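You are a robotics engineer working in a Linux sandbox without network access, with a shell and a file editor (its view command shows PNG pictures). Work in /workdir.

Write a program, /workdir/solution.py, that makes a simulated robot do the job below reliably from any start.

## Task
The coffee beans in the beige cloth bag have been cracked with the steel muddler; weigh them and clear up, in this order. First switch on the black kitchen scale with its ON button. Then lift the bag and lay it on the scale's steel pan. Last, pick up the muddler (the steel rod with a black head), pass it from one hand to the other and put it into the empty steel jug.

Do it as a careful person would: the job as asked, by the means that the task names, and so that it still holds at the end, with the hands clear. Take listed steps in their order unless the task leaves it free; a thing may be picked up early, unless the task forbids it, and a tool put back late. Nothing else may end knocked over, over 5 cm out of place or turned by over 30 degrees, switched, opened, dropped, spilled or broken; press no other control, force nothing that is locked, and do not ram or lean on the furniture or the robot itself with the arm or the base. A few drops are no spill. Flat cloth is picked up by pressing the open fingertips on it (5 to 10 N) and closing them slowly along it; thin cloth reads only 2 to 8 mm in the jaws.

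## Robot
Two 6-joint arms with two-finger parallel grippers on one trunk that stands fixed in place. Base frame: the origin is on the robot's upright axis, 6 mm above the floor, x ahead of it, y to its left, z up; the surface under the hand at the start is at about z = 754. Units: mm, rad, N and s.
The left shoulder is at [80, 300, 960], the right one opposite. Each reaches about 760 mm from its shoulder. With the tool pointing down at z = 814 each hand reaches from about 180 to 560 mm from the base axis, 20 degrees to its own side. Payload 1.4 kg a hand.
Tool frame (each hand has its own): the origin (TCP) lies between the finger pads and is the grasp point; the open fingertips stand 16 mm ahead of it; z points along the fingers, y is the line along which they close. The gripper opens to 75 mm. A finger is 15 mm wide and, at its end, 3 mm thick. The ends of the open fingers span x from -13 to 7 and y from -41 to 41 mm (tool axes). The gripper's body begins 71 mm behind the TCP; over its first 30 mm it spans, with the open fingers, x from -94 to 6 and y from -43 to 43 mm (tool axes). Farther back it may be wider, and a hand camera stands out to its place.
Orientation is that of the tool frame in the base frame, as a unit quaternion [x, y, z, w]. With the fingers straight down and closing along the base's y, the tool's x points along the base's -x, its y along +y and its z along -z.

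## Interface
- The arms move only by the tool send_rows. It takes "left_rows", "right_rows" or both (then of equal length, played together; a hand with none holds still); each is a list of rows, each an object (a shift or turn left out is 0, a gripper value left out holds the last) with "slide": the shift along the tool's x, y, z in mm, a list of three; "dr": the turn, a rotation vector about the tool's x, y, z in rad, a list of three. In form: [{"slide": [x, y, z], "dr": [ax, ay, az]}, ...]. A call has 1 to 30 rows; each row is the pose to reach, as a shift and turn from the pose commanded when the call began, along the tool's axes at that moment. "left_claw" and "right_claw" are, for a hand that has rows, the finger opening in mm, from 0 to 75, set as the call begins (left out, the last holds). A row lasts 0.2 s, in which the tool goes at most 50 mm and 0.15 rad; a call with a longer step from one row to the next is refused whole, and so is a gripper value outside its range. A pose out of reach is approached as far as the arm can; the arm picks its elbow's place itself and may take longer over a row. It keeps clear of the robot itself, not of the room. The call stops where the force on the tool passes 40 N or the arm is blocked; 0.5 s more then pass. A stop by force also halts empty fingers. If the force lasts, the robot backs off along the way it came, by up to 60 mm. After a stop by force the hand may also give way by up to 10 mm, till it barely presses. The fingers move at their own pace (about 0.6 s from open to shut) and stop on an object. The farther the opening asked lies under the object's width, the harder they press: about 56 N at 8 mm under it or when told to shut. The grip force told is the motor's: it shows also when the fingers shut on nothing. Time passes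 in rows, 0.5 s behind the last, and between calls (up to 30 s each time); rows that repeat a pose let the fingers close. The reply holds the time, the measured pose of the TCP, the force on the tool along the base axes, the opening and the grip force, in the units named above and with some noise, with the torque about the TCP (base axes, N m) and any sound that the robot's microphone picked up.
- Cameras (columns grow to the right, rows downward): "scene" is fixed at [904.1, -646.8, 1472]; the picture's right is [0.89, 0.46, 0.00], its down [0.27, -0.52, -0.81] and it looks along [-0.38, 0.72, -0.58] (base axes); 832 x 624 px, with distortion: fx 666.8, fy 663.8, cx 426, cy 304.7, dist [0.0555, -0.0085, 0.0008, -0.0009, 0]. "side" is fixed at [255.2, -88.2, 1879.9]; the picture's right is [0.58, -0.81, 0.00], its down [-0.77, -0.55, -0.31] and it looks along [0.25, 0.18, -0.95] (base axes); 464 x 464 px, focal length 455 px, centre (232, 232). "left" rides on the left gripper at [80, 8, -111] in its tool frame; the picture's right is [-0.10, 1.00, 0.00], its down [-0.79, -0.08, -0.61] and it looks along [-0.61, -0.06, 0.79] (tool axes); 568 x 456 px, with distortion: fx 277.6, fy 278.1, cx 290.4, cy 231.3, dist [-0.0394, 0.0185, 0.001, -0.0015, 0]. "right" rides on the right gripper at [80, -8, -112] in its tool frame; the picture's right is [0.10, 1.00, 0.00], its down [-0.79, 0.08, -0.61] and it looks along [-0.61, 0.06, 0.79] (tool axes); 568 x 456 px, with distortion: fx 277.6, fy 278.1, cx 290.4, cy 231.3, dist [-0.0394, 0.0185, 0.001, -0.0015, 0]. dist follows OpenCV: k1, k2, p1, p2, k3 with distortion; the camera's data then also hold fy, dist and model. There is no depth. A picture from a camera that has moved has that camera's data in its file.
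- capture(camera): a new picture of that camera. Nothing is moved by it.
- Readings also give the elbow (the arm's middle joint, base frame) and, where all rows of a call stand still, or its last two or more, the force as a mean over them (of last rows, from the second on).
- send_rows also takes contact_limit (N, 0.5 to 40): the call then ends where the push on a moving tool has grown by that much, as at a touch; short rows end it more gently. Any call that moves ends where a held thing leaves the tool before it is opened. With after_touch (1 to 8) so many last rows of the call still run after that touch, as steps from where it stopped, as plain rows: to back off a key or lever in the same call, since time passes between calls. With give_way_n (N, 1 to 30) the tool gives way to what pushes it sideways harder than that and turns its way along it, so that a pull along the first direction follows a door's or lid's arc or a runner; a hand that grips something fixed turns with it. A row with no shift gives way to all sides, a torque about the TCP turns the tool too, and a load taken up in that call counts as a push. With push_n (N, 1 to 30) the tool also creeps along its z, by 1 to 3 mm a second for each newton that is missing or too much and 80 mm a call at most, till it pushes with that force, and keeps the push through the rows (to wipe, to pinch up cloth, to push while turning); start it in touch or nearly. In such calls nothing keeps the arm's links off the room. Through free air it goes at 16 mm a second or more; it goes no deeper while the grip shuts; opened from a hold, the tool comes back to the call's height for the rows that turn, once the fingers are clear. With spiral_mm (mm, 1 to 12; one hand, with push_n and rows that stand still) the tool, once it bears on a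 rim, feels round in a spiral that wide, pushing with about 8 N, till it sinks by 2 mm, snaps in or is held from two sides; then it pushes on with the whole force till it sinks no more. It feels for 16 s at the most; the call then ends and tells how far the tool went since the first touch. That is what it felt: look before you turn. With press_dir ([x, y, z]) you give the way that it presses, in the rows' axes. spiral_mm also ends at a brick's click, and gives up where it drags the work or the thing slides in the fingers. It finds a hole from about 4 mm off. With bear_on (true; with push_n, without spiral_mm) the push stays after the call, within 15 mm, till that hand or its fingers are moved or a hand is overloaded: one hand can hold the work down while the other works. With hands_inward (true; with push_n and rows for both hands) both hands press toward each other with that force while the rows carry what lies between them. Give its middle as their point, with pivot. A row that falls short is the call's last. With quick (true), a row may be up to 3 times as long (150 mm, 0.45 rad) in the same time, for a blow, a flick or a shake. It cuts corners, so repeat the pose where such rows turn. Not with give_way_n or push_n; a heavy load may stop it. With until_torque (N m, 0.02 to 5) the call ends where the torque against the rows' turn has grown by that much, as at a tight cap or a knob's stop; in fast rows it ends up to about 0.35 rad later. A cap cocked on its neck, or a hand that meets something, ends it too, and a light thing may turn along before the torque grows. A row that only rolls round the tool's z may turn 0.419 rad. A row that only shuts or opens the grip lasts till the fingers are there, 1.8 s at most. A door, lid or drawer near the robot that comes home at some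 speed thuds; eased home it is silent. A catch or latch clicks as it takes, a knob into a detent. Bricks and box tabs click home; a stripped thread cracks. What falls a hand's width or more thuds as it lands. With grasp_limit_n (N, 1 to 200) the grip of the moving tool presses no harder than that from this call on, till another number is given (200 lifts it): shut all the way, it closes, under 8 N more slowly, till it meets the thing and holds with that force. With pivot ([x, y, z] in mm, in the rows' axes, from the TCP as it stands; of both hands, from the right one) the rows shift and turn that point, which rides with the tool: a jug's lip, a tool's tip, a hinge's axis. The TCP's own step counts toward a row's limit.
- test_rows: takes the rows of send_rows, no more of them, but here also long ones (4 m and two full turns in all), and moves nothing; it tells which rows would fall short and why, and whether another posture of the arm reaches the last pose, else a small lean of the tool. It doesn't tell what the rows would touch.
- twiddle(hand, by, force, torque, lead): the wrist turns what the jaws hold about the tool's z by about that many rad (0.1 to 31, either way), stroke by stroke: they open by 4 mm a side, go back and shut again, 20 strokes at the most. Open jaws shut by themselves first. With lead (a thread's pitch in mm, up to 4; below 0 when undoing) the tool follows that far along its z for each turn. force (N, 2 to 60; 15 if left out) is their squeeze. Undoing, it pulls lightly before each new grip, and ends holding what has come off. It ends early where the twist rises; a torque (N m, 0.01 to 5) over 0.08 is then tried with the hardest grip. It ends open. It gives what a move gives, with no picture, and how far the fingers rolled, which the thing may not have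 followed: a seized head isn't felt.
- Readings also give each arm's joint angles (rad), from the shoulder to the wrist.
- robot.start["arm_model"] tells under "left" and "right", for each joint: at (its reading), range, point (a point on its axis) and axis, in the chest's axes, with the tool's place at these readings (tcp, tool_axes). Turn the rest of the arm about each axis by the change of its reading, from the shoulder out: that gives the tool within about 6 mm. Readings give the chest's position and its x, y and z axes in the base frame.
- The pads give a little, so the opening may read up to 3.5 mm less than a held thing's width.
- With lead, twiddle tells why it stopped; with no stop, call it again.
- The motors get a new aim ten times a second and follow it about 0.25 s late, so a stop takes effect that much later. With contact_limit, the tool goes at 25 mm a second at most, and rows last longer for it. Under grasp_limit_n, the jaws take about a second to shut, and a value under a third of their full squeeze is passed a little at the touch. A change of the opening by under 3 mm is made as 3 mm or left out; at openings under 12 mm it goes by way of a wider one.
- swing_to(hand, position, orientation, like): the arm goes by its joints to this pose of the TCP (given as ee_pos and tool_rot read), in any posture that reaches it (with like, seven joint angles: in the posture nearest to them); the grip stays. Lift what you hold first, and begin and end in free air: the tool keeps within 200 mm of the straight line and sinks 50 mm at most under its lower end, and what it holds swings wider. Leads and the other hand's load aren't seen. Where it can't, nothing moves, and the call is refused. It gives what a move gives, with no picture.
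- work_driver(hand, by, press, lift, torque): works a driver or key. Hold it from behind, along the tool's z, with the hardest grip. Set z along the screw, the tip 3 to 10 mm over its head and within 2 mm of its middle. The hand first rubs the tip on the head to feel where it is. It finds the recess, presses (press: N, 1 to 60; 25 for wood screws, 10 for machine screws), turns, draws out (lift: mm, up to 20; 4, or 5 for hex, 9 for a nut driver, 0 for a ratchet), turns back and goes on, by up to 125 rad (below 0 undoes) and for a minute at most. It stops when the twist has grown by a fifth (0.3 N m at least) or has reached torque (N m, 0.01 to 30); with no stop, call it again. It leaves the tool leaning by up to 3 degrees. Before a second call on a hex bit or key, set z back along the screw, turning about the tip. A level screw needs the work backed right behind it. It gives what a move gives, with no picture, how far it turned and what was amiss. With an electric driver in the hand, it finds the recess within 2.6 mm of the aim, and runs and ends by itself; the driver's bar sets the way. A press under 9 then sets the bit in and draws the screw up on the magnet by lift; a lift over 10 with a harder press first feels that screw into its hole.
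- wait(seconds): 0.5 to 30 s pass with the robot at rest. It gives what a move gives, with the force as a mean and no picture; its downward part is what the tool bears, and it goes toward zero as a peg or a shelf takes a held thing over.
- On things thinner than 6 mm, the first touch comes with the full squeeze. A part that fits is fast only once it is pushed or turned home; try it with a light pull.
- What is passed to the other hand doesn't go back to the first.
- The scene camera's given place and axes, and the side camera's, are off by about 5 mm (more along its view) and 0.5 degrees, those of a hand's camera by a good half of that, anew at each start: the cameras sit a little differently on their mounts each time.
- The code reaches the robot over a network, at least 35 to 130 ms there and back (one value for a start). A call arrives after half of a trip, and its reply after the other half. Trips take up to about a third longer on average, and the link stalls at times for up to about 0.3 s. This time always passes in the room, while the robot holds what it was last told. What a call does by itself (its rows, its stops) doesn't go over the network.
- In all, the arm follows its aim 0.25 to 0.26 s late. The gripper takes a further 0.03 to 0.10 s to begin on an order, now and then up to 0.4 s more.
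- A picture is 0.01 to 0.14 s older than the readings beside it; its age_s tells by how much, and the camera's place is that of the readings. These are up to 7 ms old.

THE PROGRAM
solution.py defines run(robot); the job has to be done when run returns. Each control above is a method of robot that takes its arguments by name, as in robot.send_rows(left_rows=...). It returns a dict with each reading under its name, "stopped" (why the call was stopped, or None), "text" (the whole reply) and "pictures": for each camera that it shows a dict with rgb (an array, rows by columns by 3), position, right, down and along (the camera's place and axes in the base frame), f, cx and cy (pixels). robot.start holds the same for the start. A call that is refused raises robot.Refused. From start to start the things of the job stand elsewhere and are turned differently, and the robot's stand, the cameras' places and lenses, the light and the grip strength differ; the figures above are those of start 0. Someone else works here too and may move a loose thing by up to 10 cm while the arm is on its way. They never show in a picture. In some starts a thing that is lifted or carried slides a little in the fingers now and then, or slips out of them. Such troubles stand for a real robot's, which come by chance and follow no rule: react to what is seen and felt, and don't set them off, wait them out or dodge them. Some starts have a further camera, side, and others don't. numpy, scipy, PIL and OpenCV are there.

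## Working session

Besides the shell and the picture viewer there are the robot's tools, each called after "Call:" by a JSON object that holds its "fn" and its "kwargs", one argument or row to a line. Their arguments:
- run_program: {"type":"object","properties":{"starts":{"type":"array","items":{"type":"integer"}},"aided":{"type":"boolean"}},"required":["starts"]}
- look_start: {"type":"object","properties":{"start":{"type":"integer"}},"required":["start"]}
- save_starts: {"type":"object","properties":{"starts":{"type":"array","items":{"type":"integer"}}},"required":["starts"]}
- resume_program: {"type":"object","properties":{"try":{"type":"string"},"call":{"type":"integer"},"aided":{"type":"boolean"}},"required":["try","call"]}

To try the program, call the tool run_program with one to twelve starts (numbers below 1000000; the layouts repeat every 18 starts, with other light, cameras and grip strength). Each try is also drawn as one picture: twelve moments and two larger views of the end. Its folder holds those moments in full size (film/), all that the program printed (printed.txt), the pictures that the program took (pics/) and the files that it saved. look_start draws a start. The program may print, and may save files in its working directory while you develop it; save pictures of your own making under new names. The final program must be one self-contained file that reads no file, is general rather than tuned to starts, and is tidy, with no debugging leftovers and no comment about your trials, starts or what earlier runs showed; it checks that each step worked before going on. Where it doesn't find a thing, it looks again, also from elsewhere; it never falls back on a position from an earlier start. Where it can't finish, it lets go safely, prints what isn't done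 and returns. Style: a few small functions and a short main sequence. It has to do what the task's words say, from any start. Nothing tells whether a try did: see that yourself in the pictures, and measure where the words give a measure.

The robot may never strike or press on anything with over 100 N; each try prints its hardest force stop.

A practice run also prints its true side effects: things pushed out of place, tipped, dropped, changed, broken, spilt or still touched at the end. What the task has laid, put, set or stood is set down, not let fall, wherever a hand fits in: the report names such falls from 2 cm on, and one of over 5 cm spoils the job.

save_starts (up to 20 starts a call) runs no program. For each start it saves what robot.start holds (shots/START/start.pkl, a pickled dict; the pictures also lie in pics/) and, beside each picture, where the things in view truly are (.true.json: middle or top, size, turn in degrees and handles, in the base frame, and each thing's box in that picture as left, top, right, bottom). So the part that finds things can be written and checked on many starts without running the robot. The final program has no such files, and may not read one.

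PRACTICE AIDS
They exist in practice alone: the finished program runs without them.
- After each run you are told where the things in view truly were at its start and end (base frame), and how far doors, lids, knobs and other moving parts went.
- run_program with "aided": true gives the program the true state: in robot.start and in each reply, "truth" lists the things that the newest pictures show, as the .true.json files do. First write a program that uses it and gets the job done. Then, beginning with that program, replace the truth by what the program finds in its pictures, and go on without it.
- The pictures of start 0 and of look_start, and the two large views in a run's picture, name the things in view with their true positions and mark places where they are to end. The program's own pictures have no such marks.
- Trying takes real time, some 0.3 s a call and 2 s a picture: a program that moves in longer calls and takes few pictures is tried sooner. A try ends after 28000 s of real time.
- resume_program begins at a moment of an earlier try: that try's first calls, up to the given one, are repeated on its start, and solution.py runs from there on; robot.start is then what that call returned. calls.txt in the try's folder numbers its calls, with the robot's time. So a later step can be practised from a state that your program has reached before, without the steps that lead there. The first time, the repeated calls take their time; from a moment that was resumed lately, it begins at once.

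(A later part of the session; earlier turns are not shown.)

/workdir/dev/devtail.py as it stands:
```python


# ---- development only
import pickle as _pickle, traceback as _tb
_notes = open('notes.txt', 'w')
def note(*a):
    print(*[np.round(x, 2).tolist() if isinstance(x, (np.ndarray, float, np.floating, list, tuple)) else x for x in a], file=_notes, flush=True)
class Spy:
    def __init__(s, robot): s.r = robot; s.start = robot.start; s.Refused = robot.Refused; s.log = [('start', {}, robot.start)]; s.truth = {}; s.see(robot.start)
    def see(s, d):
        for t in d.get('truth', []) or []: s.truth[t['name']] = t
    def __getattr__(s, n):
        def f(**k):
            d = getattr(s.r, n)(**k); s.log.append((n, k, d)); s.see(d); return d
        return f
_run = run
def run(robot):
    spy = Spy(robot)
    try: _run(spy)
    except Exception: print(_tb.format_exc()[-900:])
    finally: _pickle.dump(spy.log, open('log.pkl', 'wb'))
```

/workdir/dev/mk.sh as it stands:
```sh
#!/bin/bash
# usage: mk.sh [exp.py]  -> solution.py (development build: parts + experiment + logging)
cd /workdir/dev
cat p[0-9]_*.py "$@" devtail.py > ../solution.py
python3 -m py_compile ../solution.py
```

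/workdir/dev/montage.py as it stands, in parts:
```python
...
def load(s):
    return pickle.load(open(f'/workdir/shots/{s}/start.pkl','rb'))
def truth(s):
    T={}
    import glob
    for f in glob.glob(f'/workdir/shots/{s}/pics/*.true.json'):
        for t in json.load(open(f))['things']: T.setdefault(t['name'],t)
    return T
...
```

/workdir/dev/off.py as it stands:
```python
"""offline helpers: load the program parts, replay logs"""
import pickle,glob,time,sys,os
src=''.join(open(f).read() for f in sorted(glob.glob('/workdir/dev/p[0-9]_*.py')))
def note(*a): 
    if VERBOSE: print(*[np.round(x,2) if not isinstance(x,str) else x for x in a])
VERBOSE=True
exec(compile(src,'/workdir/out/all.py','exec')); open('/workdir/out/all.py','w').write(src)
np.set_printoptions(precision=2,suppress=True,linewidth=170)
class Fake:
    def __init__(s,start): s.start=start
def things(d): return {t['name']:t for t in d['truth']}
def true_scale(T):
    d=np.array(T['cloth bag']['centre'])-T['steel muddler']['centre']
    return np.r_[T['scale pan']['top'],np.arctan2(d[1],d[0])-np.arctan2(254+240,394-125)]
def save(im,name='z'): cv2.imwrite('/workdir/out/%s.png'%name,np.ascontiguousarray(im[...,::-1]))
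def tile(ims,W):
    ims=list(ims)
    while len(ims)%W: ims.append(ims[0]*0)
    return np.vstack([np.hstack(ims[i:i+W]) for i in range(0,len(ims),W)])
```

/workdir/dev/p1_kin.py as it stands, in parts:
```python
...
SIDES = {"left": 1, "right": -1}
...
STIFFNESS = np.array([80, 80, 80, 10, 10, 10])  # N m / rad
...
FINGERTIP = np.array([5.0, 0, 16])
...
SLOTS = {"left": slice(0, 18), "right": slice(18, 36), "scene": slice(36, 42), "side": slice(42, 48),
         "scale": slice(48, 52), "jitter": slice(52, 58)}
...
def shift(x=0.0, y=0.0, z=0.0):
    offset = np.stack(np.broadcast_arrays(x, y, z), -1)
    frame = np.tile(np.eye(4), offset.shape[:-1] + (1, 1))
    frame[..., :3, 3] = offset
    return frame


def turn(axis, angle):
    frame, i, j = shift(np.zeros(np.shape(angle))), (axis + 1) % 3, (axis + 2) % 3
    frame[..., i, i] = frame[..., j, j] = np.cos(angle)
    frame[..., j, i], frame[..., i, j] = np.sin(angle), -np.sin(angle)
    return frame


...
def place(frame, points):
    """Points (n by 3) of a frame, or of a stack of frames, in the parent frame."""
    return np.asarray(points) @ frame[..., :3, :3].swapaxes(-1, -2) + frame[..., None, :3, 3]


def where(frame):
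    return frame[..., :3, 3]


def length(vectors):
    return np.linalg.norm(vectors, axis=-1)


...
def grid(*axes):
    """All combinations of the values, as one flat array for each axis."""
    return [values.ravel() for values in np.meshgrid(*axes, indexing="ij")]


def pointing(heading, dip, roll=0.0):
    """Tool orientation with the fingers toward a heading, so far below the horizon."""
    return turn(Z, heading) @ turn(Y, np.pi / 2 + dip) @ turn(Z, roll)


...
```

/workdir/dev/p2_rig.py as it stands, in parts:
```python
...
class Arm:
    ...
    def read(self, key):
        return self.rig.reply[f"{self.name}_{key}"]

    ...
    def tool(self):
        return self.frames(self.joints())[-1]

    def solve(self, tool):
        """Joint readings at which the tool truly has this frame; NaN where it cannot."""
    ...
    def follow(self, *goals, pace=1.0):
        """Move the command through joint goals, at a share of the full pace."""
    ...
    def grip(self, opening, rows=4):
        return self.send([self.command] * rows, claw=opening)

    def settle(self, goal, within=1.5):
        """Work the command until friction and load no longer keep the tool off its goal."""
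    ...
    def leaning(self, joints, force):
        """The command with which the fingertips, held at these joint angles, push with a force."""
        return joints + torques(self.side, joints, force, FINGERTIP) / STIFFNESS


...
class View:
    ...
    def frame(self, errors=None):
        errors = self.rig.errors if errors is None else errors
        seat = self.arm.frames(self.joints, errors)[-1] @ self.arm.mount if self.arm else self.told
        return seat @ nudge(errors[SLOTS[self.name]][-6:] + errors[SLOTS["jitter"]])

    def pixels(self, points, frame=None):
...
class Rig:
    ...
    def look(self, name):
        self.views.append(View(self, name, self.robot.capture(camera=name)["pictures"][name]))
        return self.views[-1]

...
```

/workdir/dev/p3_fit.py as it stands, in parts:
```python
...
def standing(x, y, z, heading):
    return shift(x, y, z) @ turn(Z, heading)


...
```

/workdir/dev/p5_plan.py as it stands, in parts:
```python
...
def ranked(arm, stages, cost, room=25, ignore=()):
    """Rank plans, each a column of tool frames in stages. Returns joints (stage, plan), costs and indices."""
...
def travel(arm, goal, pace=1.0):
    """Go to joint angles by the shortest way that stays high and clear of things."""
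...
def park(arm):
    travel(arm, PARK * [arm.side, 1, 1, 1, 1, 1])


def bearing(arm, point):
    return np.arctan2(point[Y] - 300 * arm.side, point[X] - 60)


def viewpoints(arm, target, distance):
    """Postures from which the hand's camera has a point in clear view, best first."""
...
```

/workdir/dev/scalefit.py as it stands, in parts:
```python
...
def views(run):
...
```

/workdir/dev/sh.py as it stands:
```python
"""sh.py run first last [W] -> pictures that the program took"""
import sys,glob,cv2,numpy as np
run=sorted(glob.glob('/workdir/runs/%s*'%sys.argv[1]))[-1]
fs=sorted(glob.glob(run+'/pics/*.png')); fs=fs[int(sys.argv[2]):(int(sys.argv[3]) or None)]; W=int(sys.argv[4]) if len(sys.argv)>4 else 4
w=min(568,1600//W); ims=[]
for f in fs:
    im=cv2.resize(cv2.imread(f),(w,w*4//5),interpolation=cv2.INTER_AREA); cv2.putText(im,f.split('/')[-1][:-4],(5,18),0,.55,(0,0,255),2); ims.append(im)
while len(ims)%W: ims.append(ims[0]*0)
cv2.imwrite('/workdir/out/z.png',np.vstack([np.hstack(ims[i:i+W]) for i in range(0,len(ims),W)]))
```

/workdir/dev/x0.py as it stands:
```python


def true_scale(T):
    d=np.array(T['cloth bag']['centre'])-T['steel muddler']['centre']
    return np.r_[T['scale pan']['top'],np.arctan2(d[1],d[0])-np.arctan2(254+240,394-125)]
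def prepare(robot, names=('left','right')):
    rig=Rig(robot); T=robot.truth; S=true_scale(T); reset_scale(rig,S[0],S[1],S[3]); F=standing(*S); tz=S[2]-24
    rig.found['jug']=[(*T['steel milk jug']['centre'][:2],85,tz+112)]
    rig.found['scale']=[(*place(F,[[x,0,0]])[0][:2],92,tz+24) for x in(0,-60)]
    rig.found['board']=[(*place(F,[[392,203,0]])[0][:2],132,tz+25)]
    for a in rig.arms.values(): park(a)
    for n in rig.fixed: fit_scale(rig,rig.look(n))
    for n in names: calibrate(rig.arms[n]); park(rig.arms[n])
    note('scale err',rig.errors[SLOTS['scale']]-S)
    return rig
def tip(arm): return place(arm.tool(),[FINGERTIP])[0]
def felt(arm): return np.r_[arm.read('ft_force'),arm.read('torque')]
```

View /workdir/out/z.png

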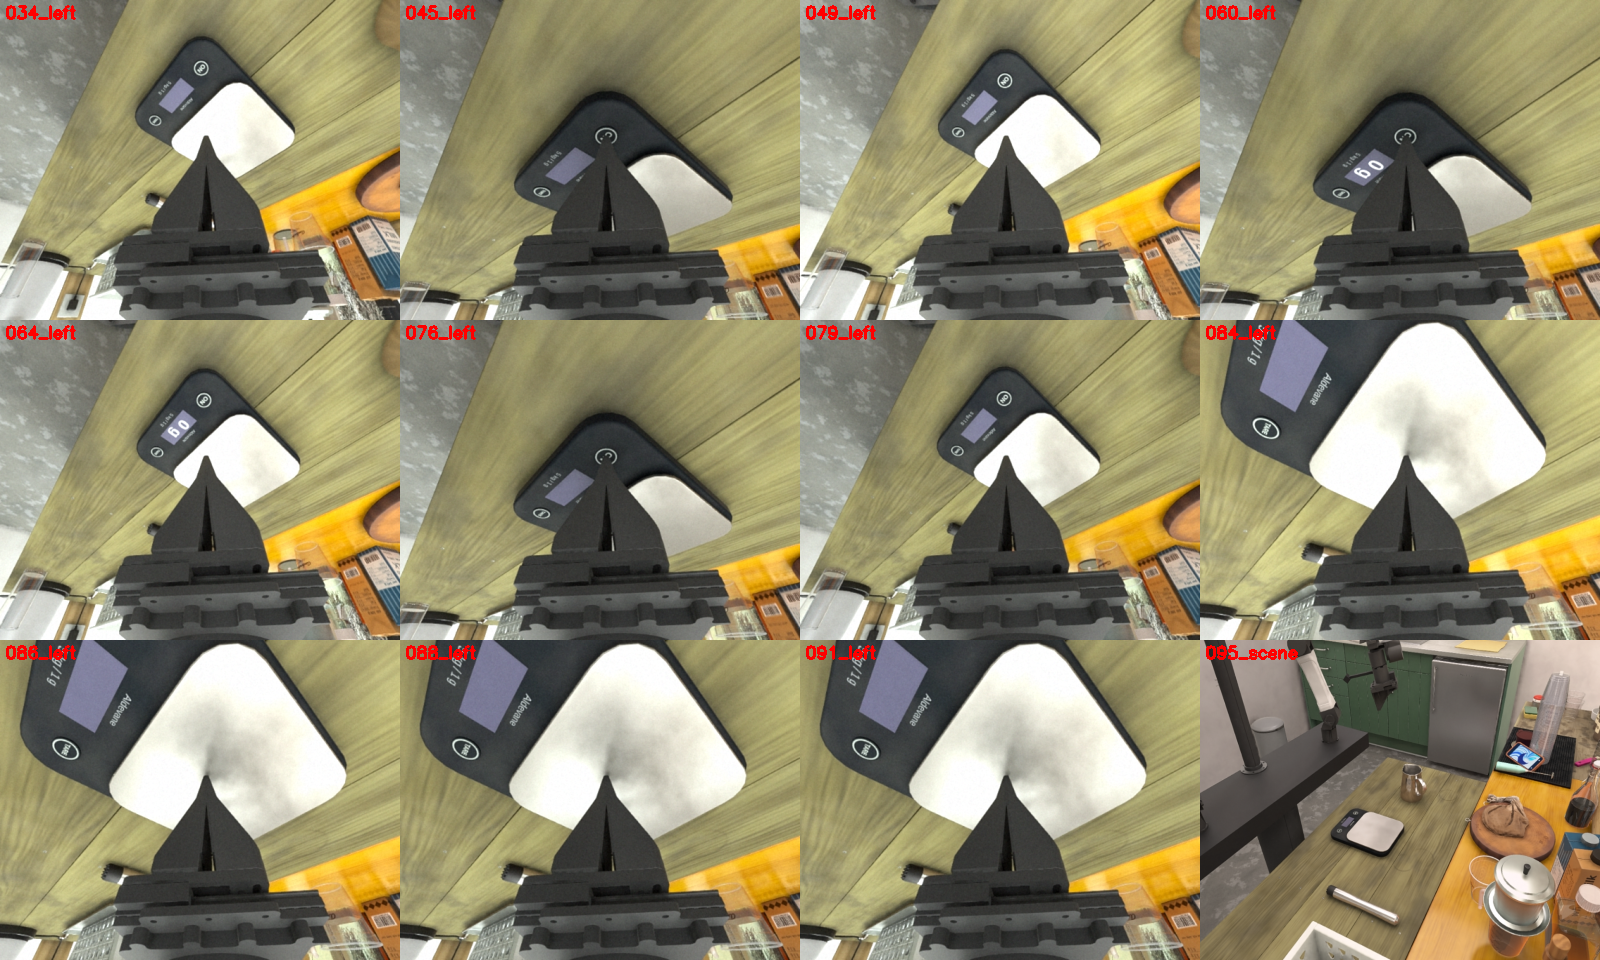

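```bash
cd /workdir/dev; cat > x2.py <<'E'
def run(robot):
    rig=prepare(robot); F=standing(*rig.errors[SLOTS['scale']]); L,R=rig.arms['left'],rig.arms['right']; out={}
    for name,P,d in (('bag',place(F,[[364,240,15]])[0],260),('jug',np.array(robot.truth['steel milk jug']['centre'])+[0,0,55],250),('rod',np.array(robot.truth['steel muddler']['centre']),280)):
        arm=min((L,R),key=lambda a:np.hypot(P[0]-60,P[1]-300*a.side)); used=[]; out[name]=[]
        for k in range(7 if name=='bag' else 4):
            joints,cost=viewpoints(arm,P,d); nov=np.min([length(joints-b) for b in used],0) if used else 0
            used.append(joints[np.argmin(cost-2*np.minimum(nov,1))]); travel(arm,used[-1]); v=rig.look(arm.name); out[name].append((v.picture,v.frame()))
        park(arm)
    T=shift(400,0,rig.table+230)@pointing(.75,.3); travel(R,R.solve(T)); R.grip(20); out['finger']=[]
    for dx in (0,):
        tools=np.array([T@shift(-20,0,-20)@turn(X,a)@turn(Z,r)@shift(*-(where(L.mount)+170*np.array([-.29,0,.96]))) for a in(-1.57,1.57) for r in np.linspace(0,6.28,24)])
        j,c,i=ranked(L,[tools],0.); travel(L,j[0,0]); v=rig.look('left'); out['finger'].append((v.picture,np.linalg.inv(R.tool())@v.frame()))
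    out['F']=F; _pickle.dump(out,open('views.pkl','wb'))
E
./mk.sh x0.py x2.py
```

```text
(no output)
```

Call:
{"fn": "run_program", "kwargs": {
  "starts": [8,7],
  "aided": true
}}

```text
start 8: the program ran to its end; ended at 129 s after 59 calls; force stops 0; side effects: none; picture: runs/009_start8/film.png
truly, at the start (base frame, mm): power button middle [188.0, 334.0, 782.0], slid to -0.0 (shut 0.0, open 1.0); cloth bag middle [408.0, 799.0, 795.0]; scale pan top [301.0, 368.0, 789.0], turned -49.0 degrees; steel muddler middle [530.0, 250.0, 777.0], turned -49.0 degrees; steel milk jug middle [78.0, 577.0, 820.0], turned -143.0 degrees; kitchen scale middle [278.0, 349.0, 777.0], turned -49.0 degrees; tare button middle [251.0, 261.0, 782.0], slid to -0.0 (shut 0.0, open 1.0); tall glass middle [681.0, -282.0, 840.0], turned -49.0 degrees; clear plastic cup middle [627.0, 559.0, 814.0], turned -29.0 degrees; filter plate middle [747.0, 540.0, 887.0], turned -49.0 degrees; measuring jug middle [729.0, 533.0, 824.0], turned -159.0 degrees; coffee drip filter middle [747.0, 540.0, 930.0], turned -49.0 degrees; filter lid middle [747.0, 540.0, 987.0], turned -49.0 degrees; grey plastic tub middle [786.0, 112.0, 826.0], turned -49.0 degrees
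truly, at the end (base frame, mm): power button middle [188.0, 334.0, 782.0], slid to -0.0 (shut 0.0, open 1.0); cloth bag middle [408.0, 799.0, 795.0]; scale pan top [301.0, 368.0, 789.0], turned -49.0 degrees; steel muddler middle [530.0, 250.0, 777.0], turned -49.0 degrees; steel milk jug middle [78.0, 577.0, 820.0], turned -143.0 degrees; tare button middle [251.0, 261.0, 782.0], slid to -0.0 (shut 0.0, open 1.0); kitchen scale middle [278.0, 349.0, 777.0], turned -49.0 degrees; tall glass middle [681.0, -282.0, 840.0], turned -49.0 degrees; grey plastic tub middle [786.0, 112.0, 826.0], turned -49.0 degrees
truly, parts that move: power button slides from 0 (shut) to 1 (open) mm: -0 at the start, -0 to -0 on the way, -0 at the end; tare button slides from 0 (shut) to 1 (open) mm: -0 at the start, -0 to -0 on the way, -0 at the end; swing stopper turns from 0 (shut) to 110 (open) degrees: 0 at the start, 0 to 0 on the way, 0 at the end; wire clasp turns from 0 (shut) to 100 (open) degrees: -0 at the start, -0 to -0 on the way, -0 at the end; whisk turns from 0 (shut) to 360 (open) degrees: 0.1 at the start, 0.1 to 0.1 on the way, 0.1 at the end

start 7: the program ran to its end; ended at 134 s after 59 calls; force stops 0; side effects: none; picture: runs/009_start7/film.png
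truly, at the start (base frame, mm): power button middle [335.0, 29.0, 771.0], slid to -0.0 (shut 0.0, open 1.0); cloth bag middle [820.0, 204.0, 785.0]; scale pan top [440.0, -26.0, 778.0], turned -94.0 degrees; steel muddler middle [518.0, -272.0, 767.0], turned -94.0 degrees; steel milk jug middle [372.0, 179.0, 809.0], turned -20.0 degrees; tare button middle [329.0, -67.0, 771.0], slid to -0.0 (shut 0.0, open 1.0); kitchen scale middle [410.0, -24.0, 766.0], turned -94.0 degrees; grey plastic tub middle [603.0, -550.0, 815.0], turned -94.0 degrees; drawstring middle [751.0, 277.0, 762.0]; long steel spoon middle [709.0, -544.0, 822.0], turned -94.0 degrees; blue-handled spoon middle [732.0, -508.0, 842.0], turned 86.0 degrees; dish rack middle [640.0, -618.0, 827.0], turned -94.0 degrees; steel drain tray middle [641.0, -632.0, 762.0], turned -94.0 degrees; green plastic spoon middle [761.0, -507.0, 831.0], turned 86.0 degrees
truly, at the end (base frame, mm): power button middle [335.0, 29.0, 771.0], slid to -0.0 (shut 0.0, open 1.0); cloth bag middle [820.0, 204.0, 785.0]; scale pan top [440.0, -26.0, 778.0], turned -94.0 degrees; steel muddler middle [518.0, -272.0, 767.0], turned -94.0 degrees; steel milk jug middle [372.0, 179.0, 809.0], turned -20.0 degrees; kitchen scale middle [410.0, -24.0, 766.0], turned -94.0 degrees; tare button middle [329.0, -67.0, 771.0], slid to -0.0 (shut 0.0, open 1.0)
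truly, parts that move: power button slides from 0 (shut) to 1 (open) mm: -0 at the start, -0 to -0 on the way, -0 at the end; tare button slides from 0 (shut) to 1 (open) mm: -0 at the start, -0 to -0 on the way, -0 at the end; wire clasp turns from 0 (shut) to 100 (open) degrees: -0 at the start, -0 to -0 on the way, -0 at the end; swing stopper turns from 0 (shut) to 110 (open) degrees: 0 at the start, 0 to 0 on the way, 0 at the end; whisk turns from 0 (shut) to 360 (open) degrees: 0.1 at the start, 0.1 to 0.1 on the way, 0.1 at the end; frother button slides from 0 (shut) to 1 (open) mm: -0 at the start, -0 to -0 on the way, -0 at the end
```

```bash
cd /workdir/dev; cat >> off.py <<'E'
class PV(View):
    """view with a fixed frame"""
    def __init__(s,picture,frame): s.picture=picture; s.f=frame; s.image=np.log(picture['rgb'].astype(np.float32)+12); s.arm=None
    def frame(s,errors=None): return s.f
def plan(v,F,hx,hy,res,image=None):
    """ortho picture on the xy plane of frame F: up=+x, left=+y"""
    a,b=np.meshgrid(np.arange(hx,-hx-1e-6,-res),np.arange(hy,-hy-1e-6,-res),indexing='ij')
    uv=v.pixels(place(F,np.stack([a,b,0*a],-1))).astype(np.float32)
    return cv2.remap(v.picture['rgb'] if image is None else image,uv,None,cv2.INTER_CUBIC)
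def rule(im,res,step,col=(0,255,0)):
    h,w=im.shape[:2]; o=im.copy()
    for k in range(-20,21):
        cv2.line(o,(0,int(h//2+k*step/res)),(w,int(h//2+k*step/res)),col if k else (255,0,0),1); cv2.line(o,(int(w//2+k*step/res),0),(int(w//2+k*step/res),h),col if k else (255,0,0),1)
    return cv2.addWeighted(im,.6,o,.4,0)
E
cat > t2.py <<'E'
from off import *
ims=[]
for s in(8,7):
    o=pickle.load(open('../runs/009_start%d/views.pkl'%s,'rb')); p,f=o['finger'][0]; v=PV(p,f); y=11.5*np.sign(f[1,3]); print(where(f))
    F=shift(-20,y,-30)@turn(X,-np.pi/2)@turn(Z,0); im=plan(v,F,120,80,.4); ims.append(rule((255*(im/255.)**.6).astype(np.uint8),.4,10))
    ims.append(cv2.resize(p['rgb'],(748,601)))
save(np.vstack([np.hstack(ims[:2]),np.hstack(ims[2:])]))
save(tile([cv2.resize(p['rgb'],(400,320)) for s in(8,7) for p,f in pickle.load(open('../runs/009_start%d/views.pkl'%s,'rb'))['bag'][:6]],4),'z1')
E
python3 t2.py
```

```text
[ 16.01 160.63 -56.48]
[ 17.23 162.65 -52.3 ]
```

View /workdir/out/z.png

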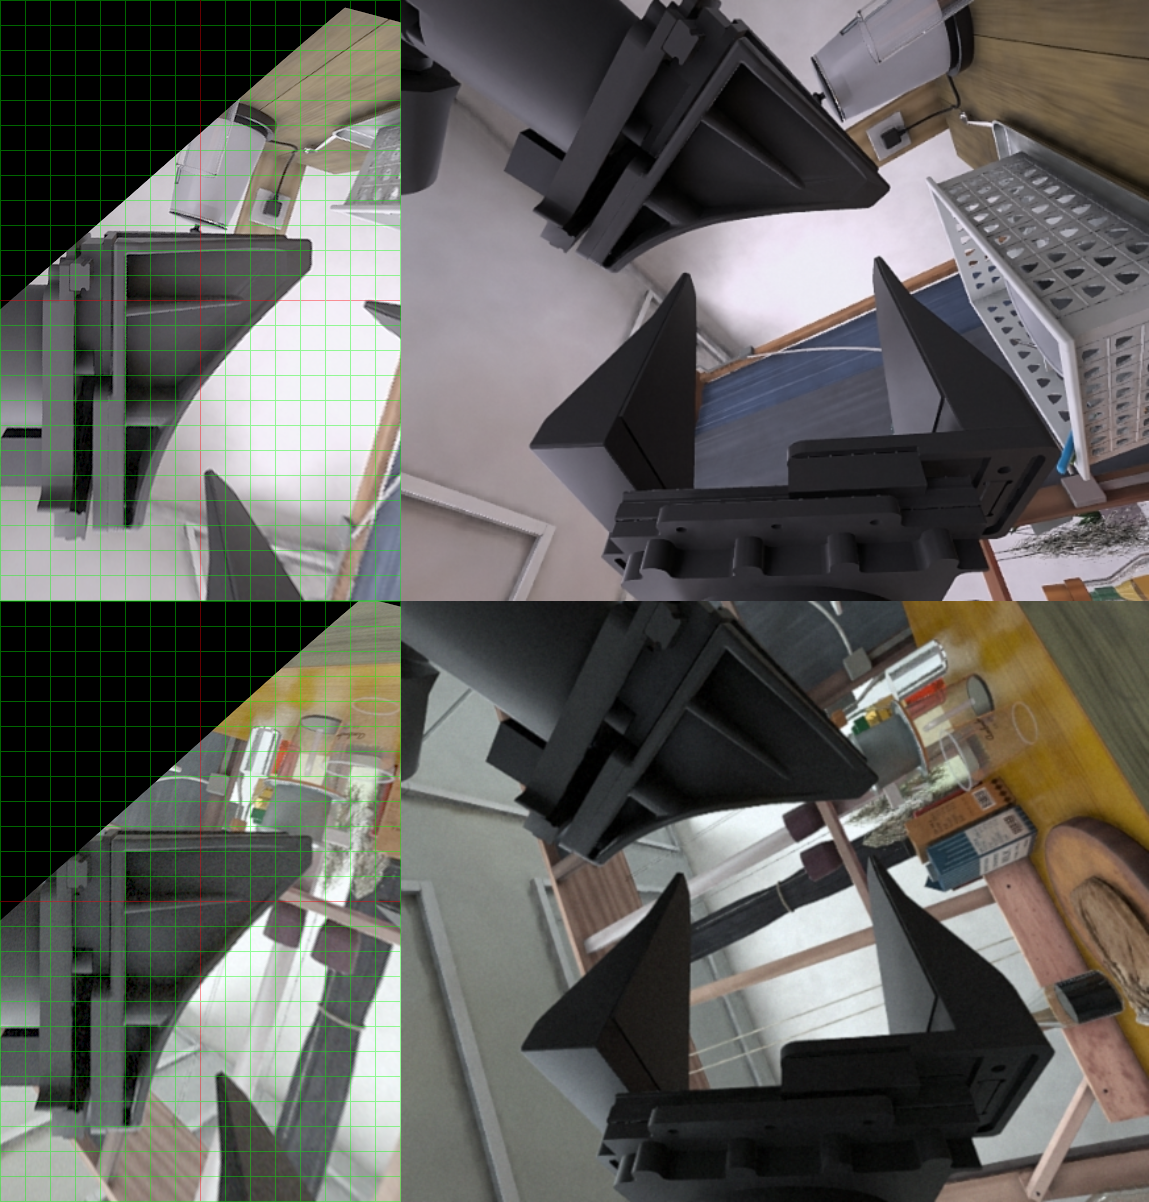

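View /workdir/out/z1.png

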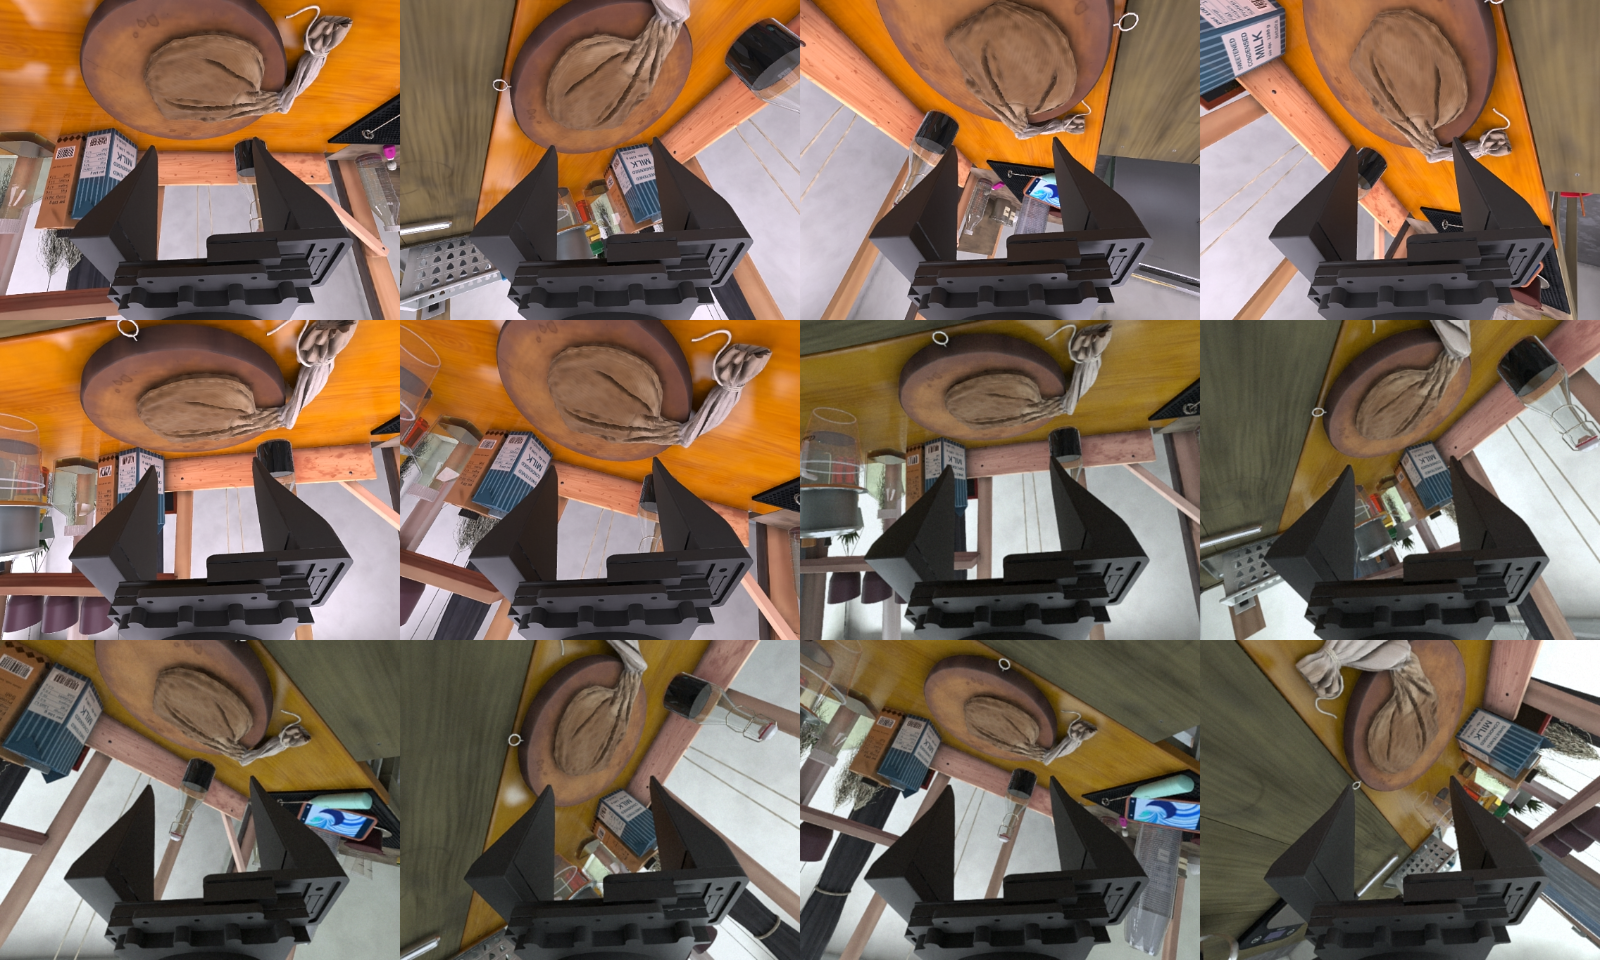

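```bash
cd /workdir/dev; cat > t3.py <<'E'
from off import *
from scipy.ndimage import gaussian_filter as gf
o=pickle.load(open('../runs/009_start8/views.pkl','rb')); V=[PV(*x) for x in o['bag']]; F=o['F']@shift(364,222,-24)
o7=pickle.load(open('../runs/009_start7/views.pkl','rb')); V+=[PV(p,o['F']@np.linalg.inv(o7['F'])@f) for p,f in o7['bag'][:3]]
res=1.;hx=hy=170; hs=np.arange(-2,70,1.5); cost=[];cols=[]
G=[cv2.GaussianBlur(v.image.mean(2),(0,0),.7)-cv2.GaussianBlur(v.image.mean(2),(0,0),5) for v in V]
for h in hs:
    S=np.array([plan(v,F@shift(z=h),hx,hy,res,g) for v,g in zip(V,G)]); m=S.mean(0)
    cost.append(gf(S.var(0),3.5)/(gf((S**2).mean(0),3.5)+1e-4)); cols.append(np.median([plan(v,F@shift(z=h),hx,hy,res) for v in V[:6]],0))
cost=np.array(cost); k=gf(cost,(.7,1,1)).argmin(0); k=cv2.medianBlur(k.astype(np.uint8),9); H=hs[k]; im=np.take_along_axis(np.array(cols),k[None,...,None].astype(int),0)[0].astype(np.uint8)
np.save('../out/bagH.npy',H)
up=lambda x:cv2.resize(x,(851,851),interpolation=cv2.INTER_CUBIC)
hm=cv2.applyColorMap(np.clip(H*4,0,255).astype(np.uint8),cv2.COLORMAP_JET)[...,::-1]
save(np.hstack([rule(up(im),.4,20),rule(up(hm),.4,20)]))
print('rows x=+80..-100, cols y=160..-80'); print(np.round(H[90:280:15,10:260:15]).astype(int))
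E
python3 t3.py
```

```text
rows x=+80..-100, cols y=160..-80
[[56 55 34 44 36 36 42 48 52 40 40 34 42 40 44 28 40]
 [49 48 49 40 42 49 46 52 42 46 54 43 46 55 52 36 26]
 [31 43 56 44 48 38 48 49 46 64 61 64 64 60 58 42 34]
 [ 7 67 54 52 46 48 50 48 49 50 52 50 50 50 62 54 31]
 [ 8 16 60 52 50 50 48 48 49 50 50 52 50 50 52 61 36]
 [54 40 54 54 26 31 46 46 46 48 46 44 46 40 46 66 38]
 [34 42 -2 38 28 37 46 48 46 55 52 49 46 48 43 66 38]
 [25 20 18 25  7 37 44 46 49 49 52 48 50 48 44 25 26]
 [ 0 18 26 18 25 26 50 43 46 48 49 46 44 44 43 32 22]
 [14 28 24 22 30 28 36 43 44 46 48 46 44 44 32 31 31]
 [19 28 22 18 -2 28 30 34 34 38 38 37 36 32 30 44 25]
 [22  4  4  4  4  2 12 25 30 34 32 30 28 28 26 25  7]
 [ 6  6  4  6  6  6  6  4 28 12  7  6 26 25  4  1  1]]
```

View /workdir/out/z.png

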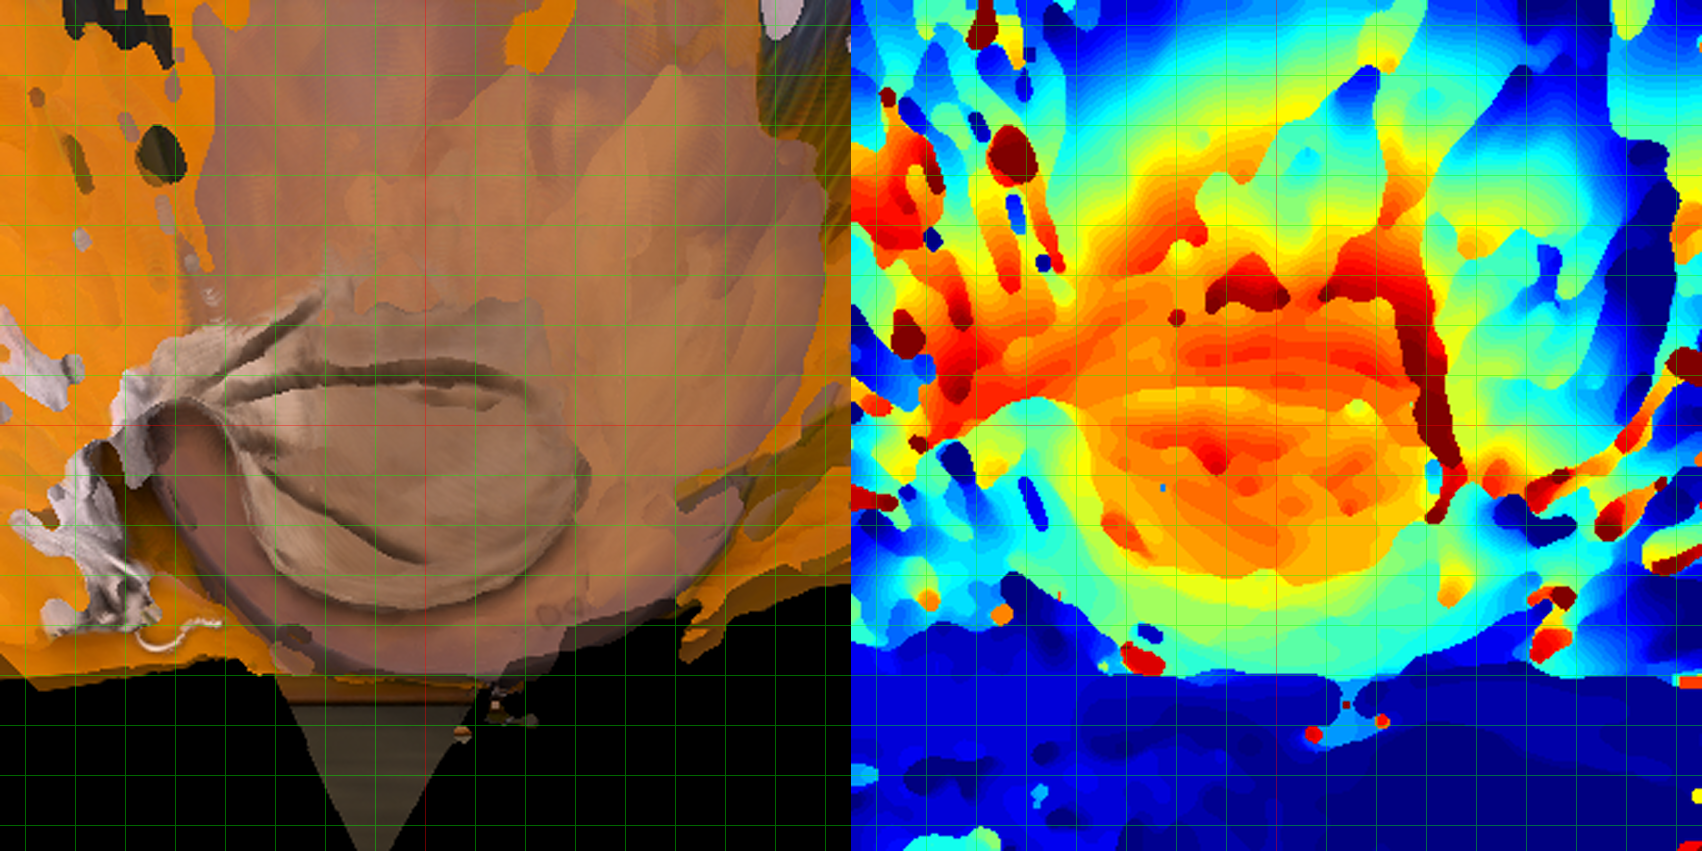

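```bash
cd /workdir/dev
cat > x3.py <<'E'
def run(robot):
    S=true_scale(robot.truth); P=place(standing(*S),[[364,222,24]])[0]; name=min(SIDES,key=lambda n:np.hypot(P[0]-60,P[1]-300*SIDES[n]))
    rig=prepare(robot,[name]); arm=rig.arms[name]; F=standing(*rig.errors[SLOTS['scale']]); B=F@shift(364,222,24)
    ideal=place(B,[[-8,10,0]])[0]; az=bearing(arm,ideal)
    back,aside,dip=grid(np.arange(0,60,3.),np.linspace(-.3,.3,5),np.radians(np.arange(26,75,2)))
    T=shift(*ideal)@turn(Z,az)@shift(x=-back)@pointing(aside,dip)@shift(*-FINGERTIP)
    stages=[shift(z=h)@T for h in(-8,10,50)]
    j,c,i=ranked(arm,stages[1:]+[shift(z=-8)@T],(back/25)**2+aside**2+4*(dip-1.1)**2,room=15,ignore=['board'])
    i=i[0]; T=T[i]; note('grasp',back[i],aside[i],np.degrees(dip[i]),c[0],j[:,0])
    rise=[shift(z=h)@turn(Z,az)@shift(x=-b)@turn(Z,-az)@T for h,b in((90,15),(150,40))]
    up=arm.solve(np.array(rise)); note('up',up)
    travel(arm,up[1]); arm.follow(up[0],j[1,0],j[0,0],pace=.5); arm.settle(j[0,0]); loc=lambda:place(np.linalg.inv(B),[tip(arm)])[0]
    note('above',loc()); rig.look(name)
    press=arm.leaning(arm.solve(shift(z=-5)@T),[0,0,-7])
    arm.follow(arm.command+arm.solve(T)-j[0,0],press,pace=.2); note('pressed',loc(),felt(arm)); rig.look(name); rig.look('scene')
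    for w in(55,35,15,0):
        s=arm.grip(w,2); note('close',w,loc(),arm.read('finger_gap'),arm.read('grip_force'),s)
        if s: arm.follow(press,pace=.5)
    arm.grip(0,3); rig.look(name); note('closed',loc(),arm.read('finger_gap'),robot.truth['cloth bag']['centre'])
    G=np.linalg.inv(arm.tool())@B
    s=arm.follow(j[2,0],j[1,0],*up,pace=.3); note('lifted',loc(),arm.read('finger_gap'),s); rig.look(name); rig.look('scene'); note(robot.truth['cloth bag'].__repr__())
    head,tilt=grid(np.linspace(-1.5,1.5,25),np.radians(np.arange(0,45,3)))
    grip=place(np.linalg.inv(B),place(T,[FINGERTIP]))[0]; heading=bearing(arm,where(F))+head
    Bn=shift(*where(F))@turn(Z,heading-az-aside[i]+rig.errors[SLOTS['scale']][3])@shift(3,-18,18)
    tips=place(Bn,[grip])[:,0]; Tn=shift(*tips.T)@pointing(heading,dip[i]+tilt)@shift(*-FINGERTIP)
    j,c,k=ranked(arm,[shift(z=h)@Tn for h in(140,60,25,0)],(tilt/.3)**2+.3*head**2,room=15,ignore=['scale']); k=k[0]; note('lay',head[k],np.degrees(tilt[k]),c[0])
    s=travel(arm,j[0,0],pace=.5); arm.follow(j[1,0],pace=.3); arm.settle(j[1,0]); rig.look(name); rig.look('scene')
    arm.follow(*(j[2:,0]+arm.command-j[1,0]),pace=.2); note('down',tip(arm)-tips[k],felt(arm)); rig.look('scene')
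    arm.grip(35); arm.grip(70); arm.follow(j[2,0],j[1,0],j[0,0],pace=.3); rig.look(name); park(arm); rig.look('scene'); rig.look('side')
    t=robot.truth['cloth bag']; note('end',place(np.linalg.inv(F),[t['centre']]+t['corners']),t['top_z']-F[2,3])
E
./mk.sh x0.py x3.py
```

```text
(no output)
```

Call:
{"fn": "run_program", "kwargs": {
  "starts": [7,2,15],
  "aided": true
}}

```text
start 7: the program ran to its end; ended at 87 s after 49 calls; force stops 0; side effects: none; picture: runs/010_start7/film.png
truly, at the start (base frame, mm): power button middle [335.0, 29.0, 771.0], slid to -0.0 (shut 0.0, open 1.0); cloth bag middle [820.0, 204.0, 785.0]; scale pan top [440.0, -26.0, 778.0], turned -94.0 degrees; steel muddler middle [518.0, -272.0, 767.0], turned -94.0 degrees; steel milk jug middle [372.0, 179.0, 809.0], turned -20.0 degrees; tare button middle [329.0, -67.0, 771.0], slid to -0.0 (shut 0.0, open 1.0); kitchen scale middle [410.0, -24.0, 766.0], turned -94.0 degrees; grey plastic tub middle [603.0, -550.0, 815.0], turned -94.0 degrees; drawstring middle [751.0, 277.0, 762.0]; long steel spoon middle [709.0, -544.0, 822.0], turned -94.0 degrees; blue-handled spoon middle [732.0, -508.0, 842.0], turned 86.0 degrees; dish rack middle [640.0, -618.0, 827.0], turned -94.0 degrees; steel drain tray middle [641.0, -632.0, 762.0], turned -94.0 degrees; green plastic spoon middle [761.0, -507.0, 831.0], turned 86.0 degrees
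truly, at the end (base frame, mm): power button middle [335.0, 29.0, 771.0], slid to -0.0 (shut 0.0, open 1.0); cloth bag middle [448.0, -20.0, 787.0]; scale pan top [440.0, -26.0, 778.0], turned -94.0 degrees; steel muddler middle [518.0, -272.0, 767.0], turned -94.0 degrees; steel milk jug middle [372.0, 179.0, 809.0], turned -20.0 degrees; tall glass middle [251.0, -755.0, 829.0], turned -94.0 degrees; tare button middle [329.0, -67.0, 771.0], slid to -0.0 (shut 0.0, open 1.0); grey plastic tub middle [603.0, -550.0, 815.0], turned -94.0 degrees; drawstring middle [416.0, 67.0, 761.0]
truly, parts that move: power button slides from 0 (shut) to 1 (open) mm: -0 at the start, -0 to -0 on the way, -0 at the end; tare button slides from 0 (shut) to 1 (open) mm: -0 at the start, -0 to -0 on the way, -0 at the end; wire clasp turns from 0 (shut) to 100 (open) degrees: -0 at the start, -0 to -0 on the way, -0 at the end; swing stopper turns from 0 (shut) to 110 (open) degrees: 0 at the start, 0 to 0 on the way, 0 at the end; whisk turns from 0 (shut) to 360 (open) degrees: 0.1 at the start, 0.1 to 0.1 on the way, 0.1 at the end

start 2: the program ran to its end; ended at 79 s after 47 calls; force stops 0; side effects: bean bag is still touched; picture: runs/010_start2/film.png
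truly, at the start (base frame, mm): power button middle [227.0, -178.0, 770.0], slid to -0.0 (shut 0.0, open 1.0); cloth bag middle [695.0, -394.0, 784.0]; scale pan top [263.0, -291.0, 777.0], turned -138.0 degrees; steel muddler middle [147.0, -521.0, 766.0], turned -138.0 degrees; steel milk jug middle [474.0, -133.0, 808.0], turned 8.0 degrees; kitchen scale middle [243.0, -268.0, 765.0], turned -138.0 degrees; tare button middle [156.0, -242.0, 770.0], slid to -0.0 (shut 0.0, open 1.0); drawstring middle [697.0, -294.0, 761.0]; clear plastic cup middle [456.0, -615.0, 803.0], turned -118.0 degrees; round wooden board middle [669.0, -443.0, 766.0], turned -138.0 degrees; filter plate middle [439.0, -735.0, 875.0], turned -138.0 degrees; coffee drip filter middle [439.0, -735.0, 919.0], turned -138.0 degrees; measuring jug middle [431.0, -717.0, 812.0], turned 112.0 degrees; filter lid middle [439.0, -735.0, 975.0], turned -138.0 degrees
truly, at the end (base frame, mm): power button middle [227.0, -178.0, 770.0], slid to -0.0 (shut 0.0, open 1.0); cloth bag middle [262.0, -271.0, 806.0]; scale pan top [263.0, -291.0, 777.0], turned -138.0 degrees; steel muddler middle [147.0, -521.0, 766.0], turned -138.0 degrees; steel milk jug middle [474.0, -133.0, 808.0], turned 8.0 degrees; drawstring middle [187.0, -233.0, 819.0]; kitchen scale middle [243.0, -268.0, 765.0], turned -138.0 degrees; tare button middle [156.0, -242.0, 770.0], slid to -0.0 (shut 0.0, open 1.0); clear plastic cup middle [456.0, -615.0, 803.0], turned -118.0 degrees; filter lid middle [439.0, -735.0, 975.0], turned -138.0 degrees; coffee drip filter middle [439.0, -735.0, 919.0], turned -138.0 degrees; filter plate middle [439.0, -735.0, 875.0], turned -138.0 degrees; measuring jug middle [431.0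, -717.0, 812.0], turned 112.0 degrees
truly, parts that move: power button slides from 0 (shut) to 1 (open) mm: -0 at the start, -0 to -0 on the way, -0 at the end; tare button slides from 0 (shut) to 1 (open) mm: -0 at the start, -0 to -0 on the way, -0 at the end; wire clasp turns from 0 (shut) to 100 (open) degrees: -0 at the start, -0 to -0 on the way, -0 at the end; swing stopper turns from 0 (shut) to 110 (open) degrees: 0 at the start, 0 to 0 on the way, 0 at the end; frother button slides from 0 (shut) to 1 (open) mm: -0 at the start, -0 to -0 on the way, -0 at the end

start 15: the program ran to its end; ended at 83 s after 50 calls; force stops 0; side effects: none; picture: runs/010_start15/film.png
truly, at the start (base frame, mm): power button middle [340.0, -122.0, 775.0], slid to -0.0 (shut 0.0, open 1.0); cloth bag middle [829.0, -285.0, 789.0]; scale pan top [388.0, -230.0, 782.0], turned -132.0 degrees; steel muddler middle [297.0, -471.0, 771.0], turned -132.0 degrees; steel milk jug middle [541.0, 16.0, 813.0], turned -172.0 degrees; kitchen scale middle [366.0, -210.0, 770.0], turned -132.0 degrees; tare button middle [276.0, -193.0, 775.0], slid to -0.0 (shut 0.0, open 1.0); clear plastic cup middle [615.0, -531.0, 807.0], turned -112.0 degrees; filter plate middle [611.0, -652.0, 880.0], turned -132.0 degrees; coffee drip filter middle [611.0, -652.0, 923.0], turned -132.0 degrees; measuring jug middle [602.0, -635.0, 817.0], turned 118.0 degrees; filter lid middle [611.0, -652.0, 980.0], turned -132.0 degrees; round wooden board middle [808.0, -337.0, 771.0], turned -132.0 degrees
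truly, at the end (base frame, mm): power button middle [340.0, -122.0, 775.0], slid to -0.0 (shut 0.0, open 1.0); cloth bag middle [795.0, -280.0, 791.0]; scale pan top [388.0, -230.0, 782.0], turned -132.0 degrees; steel muddler middle [297.0, -471.0, 771.0], turned -132.0 degrees; steel milk jug middle [541.0, 16.0, 813.0], turned -172.0 degrees; tare button middle [276.0, -193.0, 775.0], slid to -0.0 (shut 0.0, open 1.0); kitchen scale middle [366.0, -210.0, 770.0], turned -132.0 degrees; grey plastic tub middle [191.0, -742.0, 819.0], turned -132.0 degrees; blue-handled spoon middle [319.0, -789.0, 846.0], turned 48.0 degrees; long steel spoon middle [279.0, -803.0, 826.0], turned -132.0 degrees; clear plastic cup middle [615.0, -531.0, 807.0], turned -112.0 degrees; filter lid middle [611.0, -652.0, 980.0], turned -132.0 degrees
truly, parts that move: power button slides from 0 (shut) to 1 (open) mm: -0 at the start, -0 to -0 on the way, -0 at the end; tare button slides from 0 (shut) to 1 (open) mm: -0 at the start, -0 to -0 on the way, -0 at the end; wire clasp turns from 0 (shut) to 100 (open) degrees: -0 at the start, -0 to -0 on the way, -0 at the end; swing stopper turns from 0 (shut) to 110 (open) degrees: 0 at the start, 0 to 0 on the way, 0 at the end; frother button slides from 0 (shut) to 1 (open) mm: -0 at the start, -0 to -0 on the way, -0 at the end
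```

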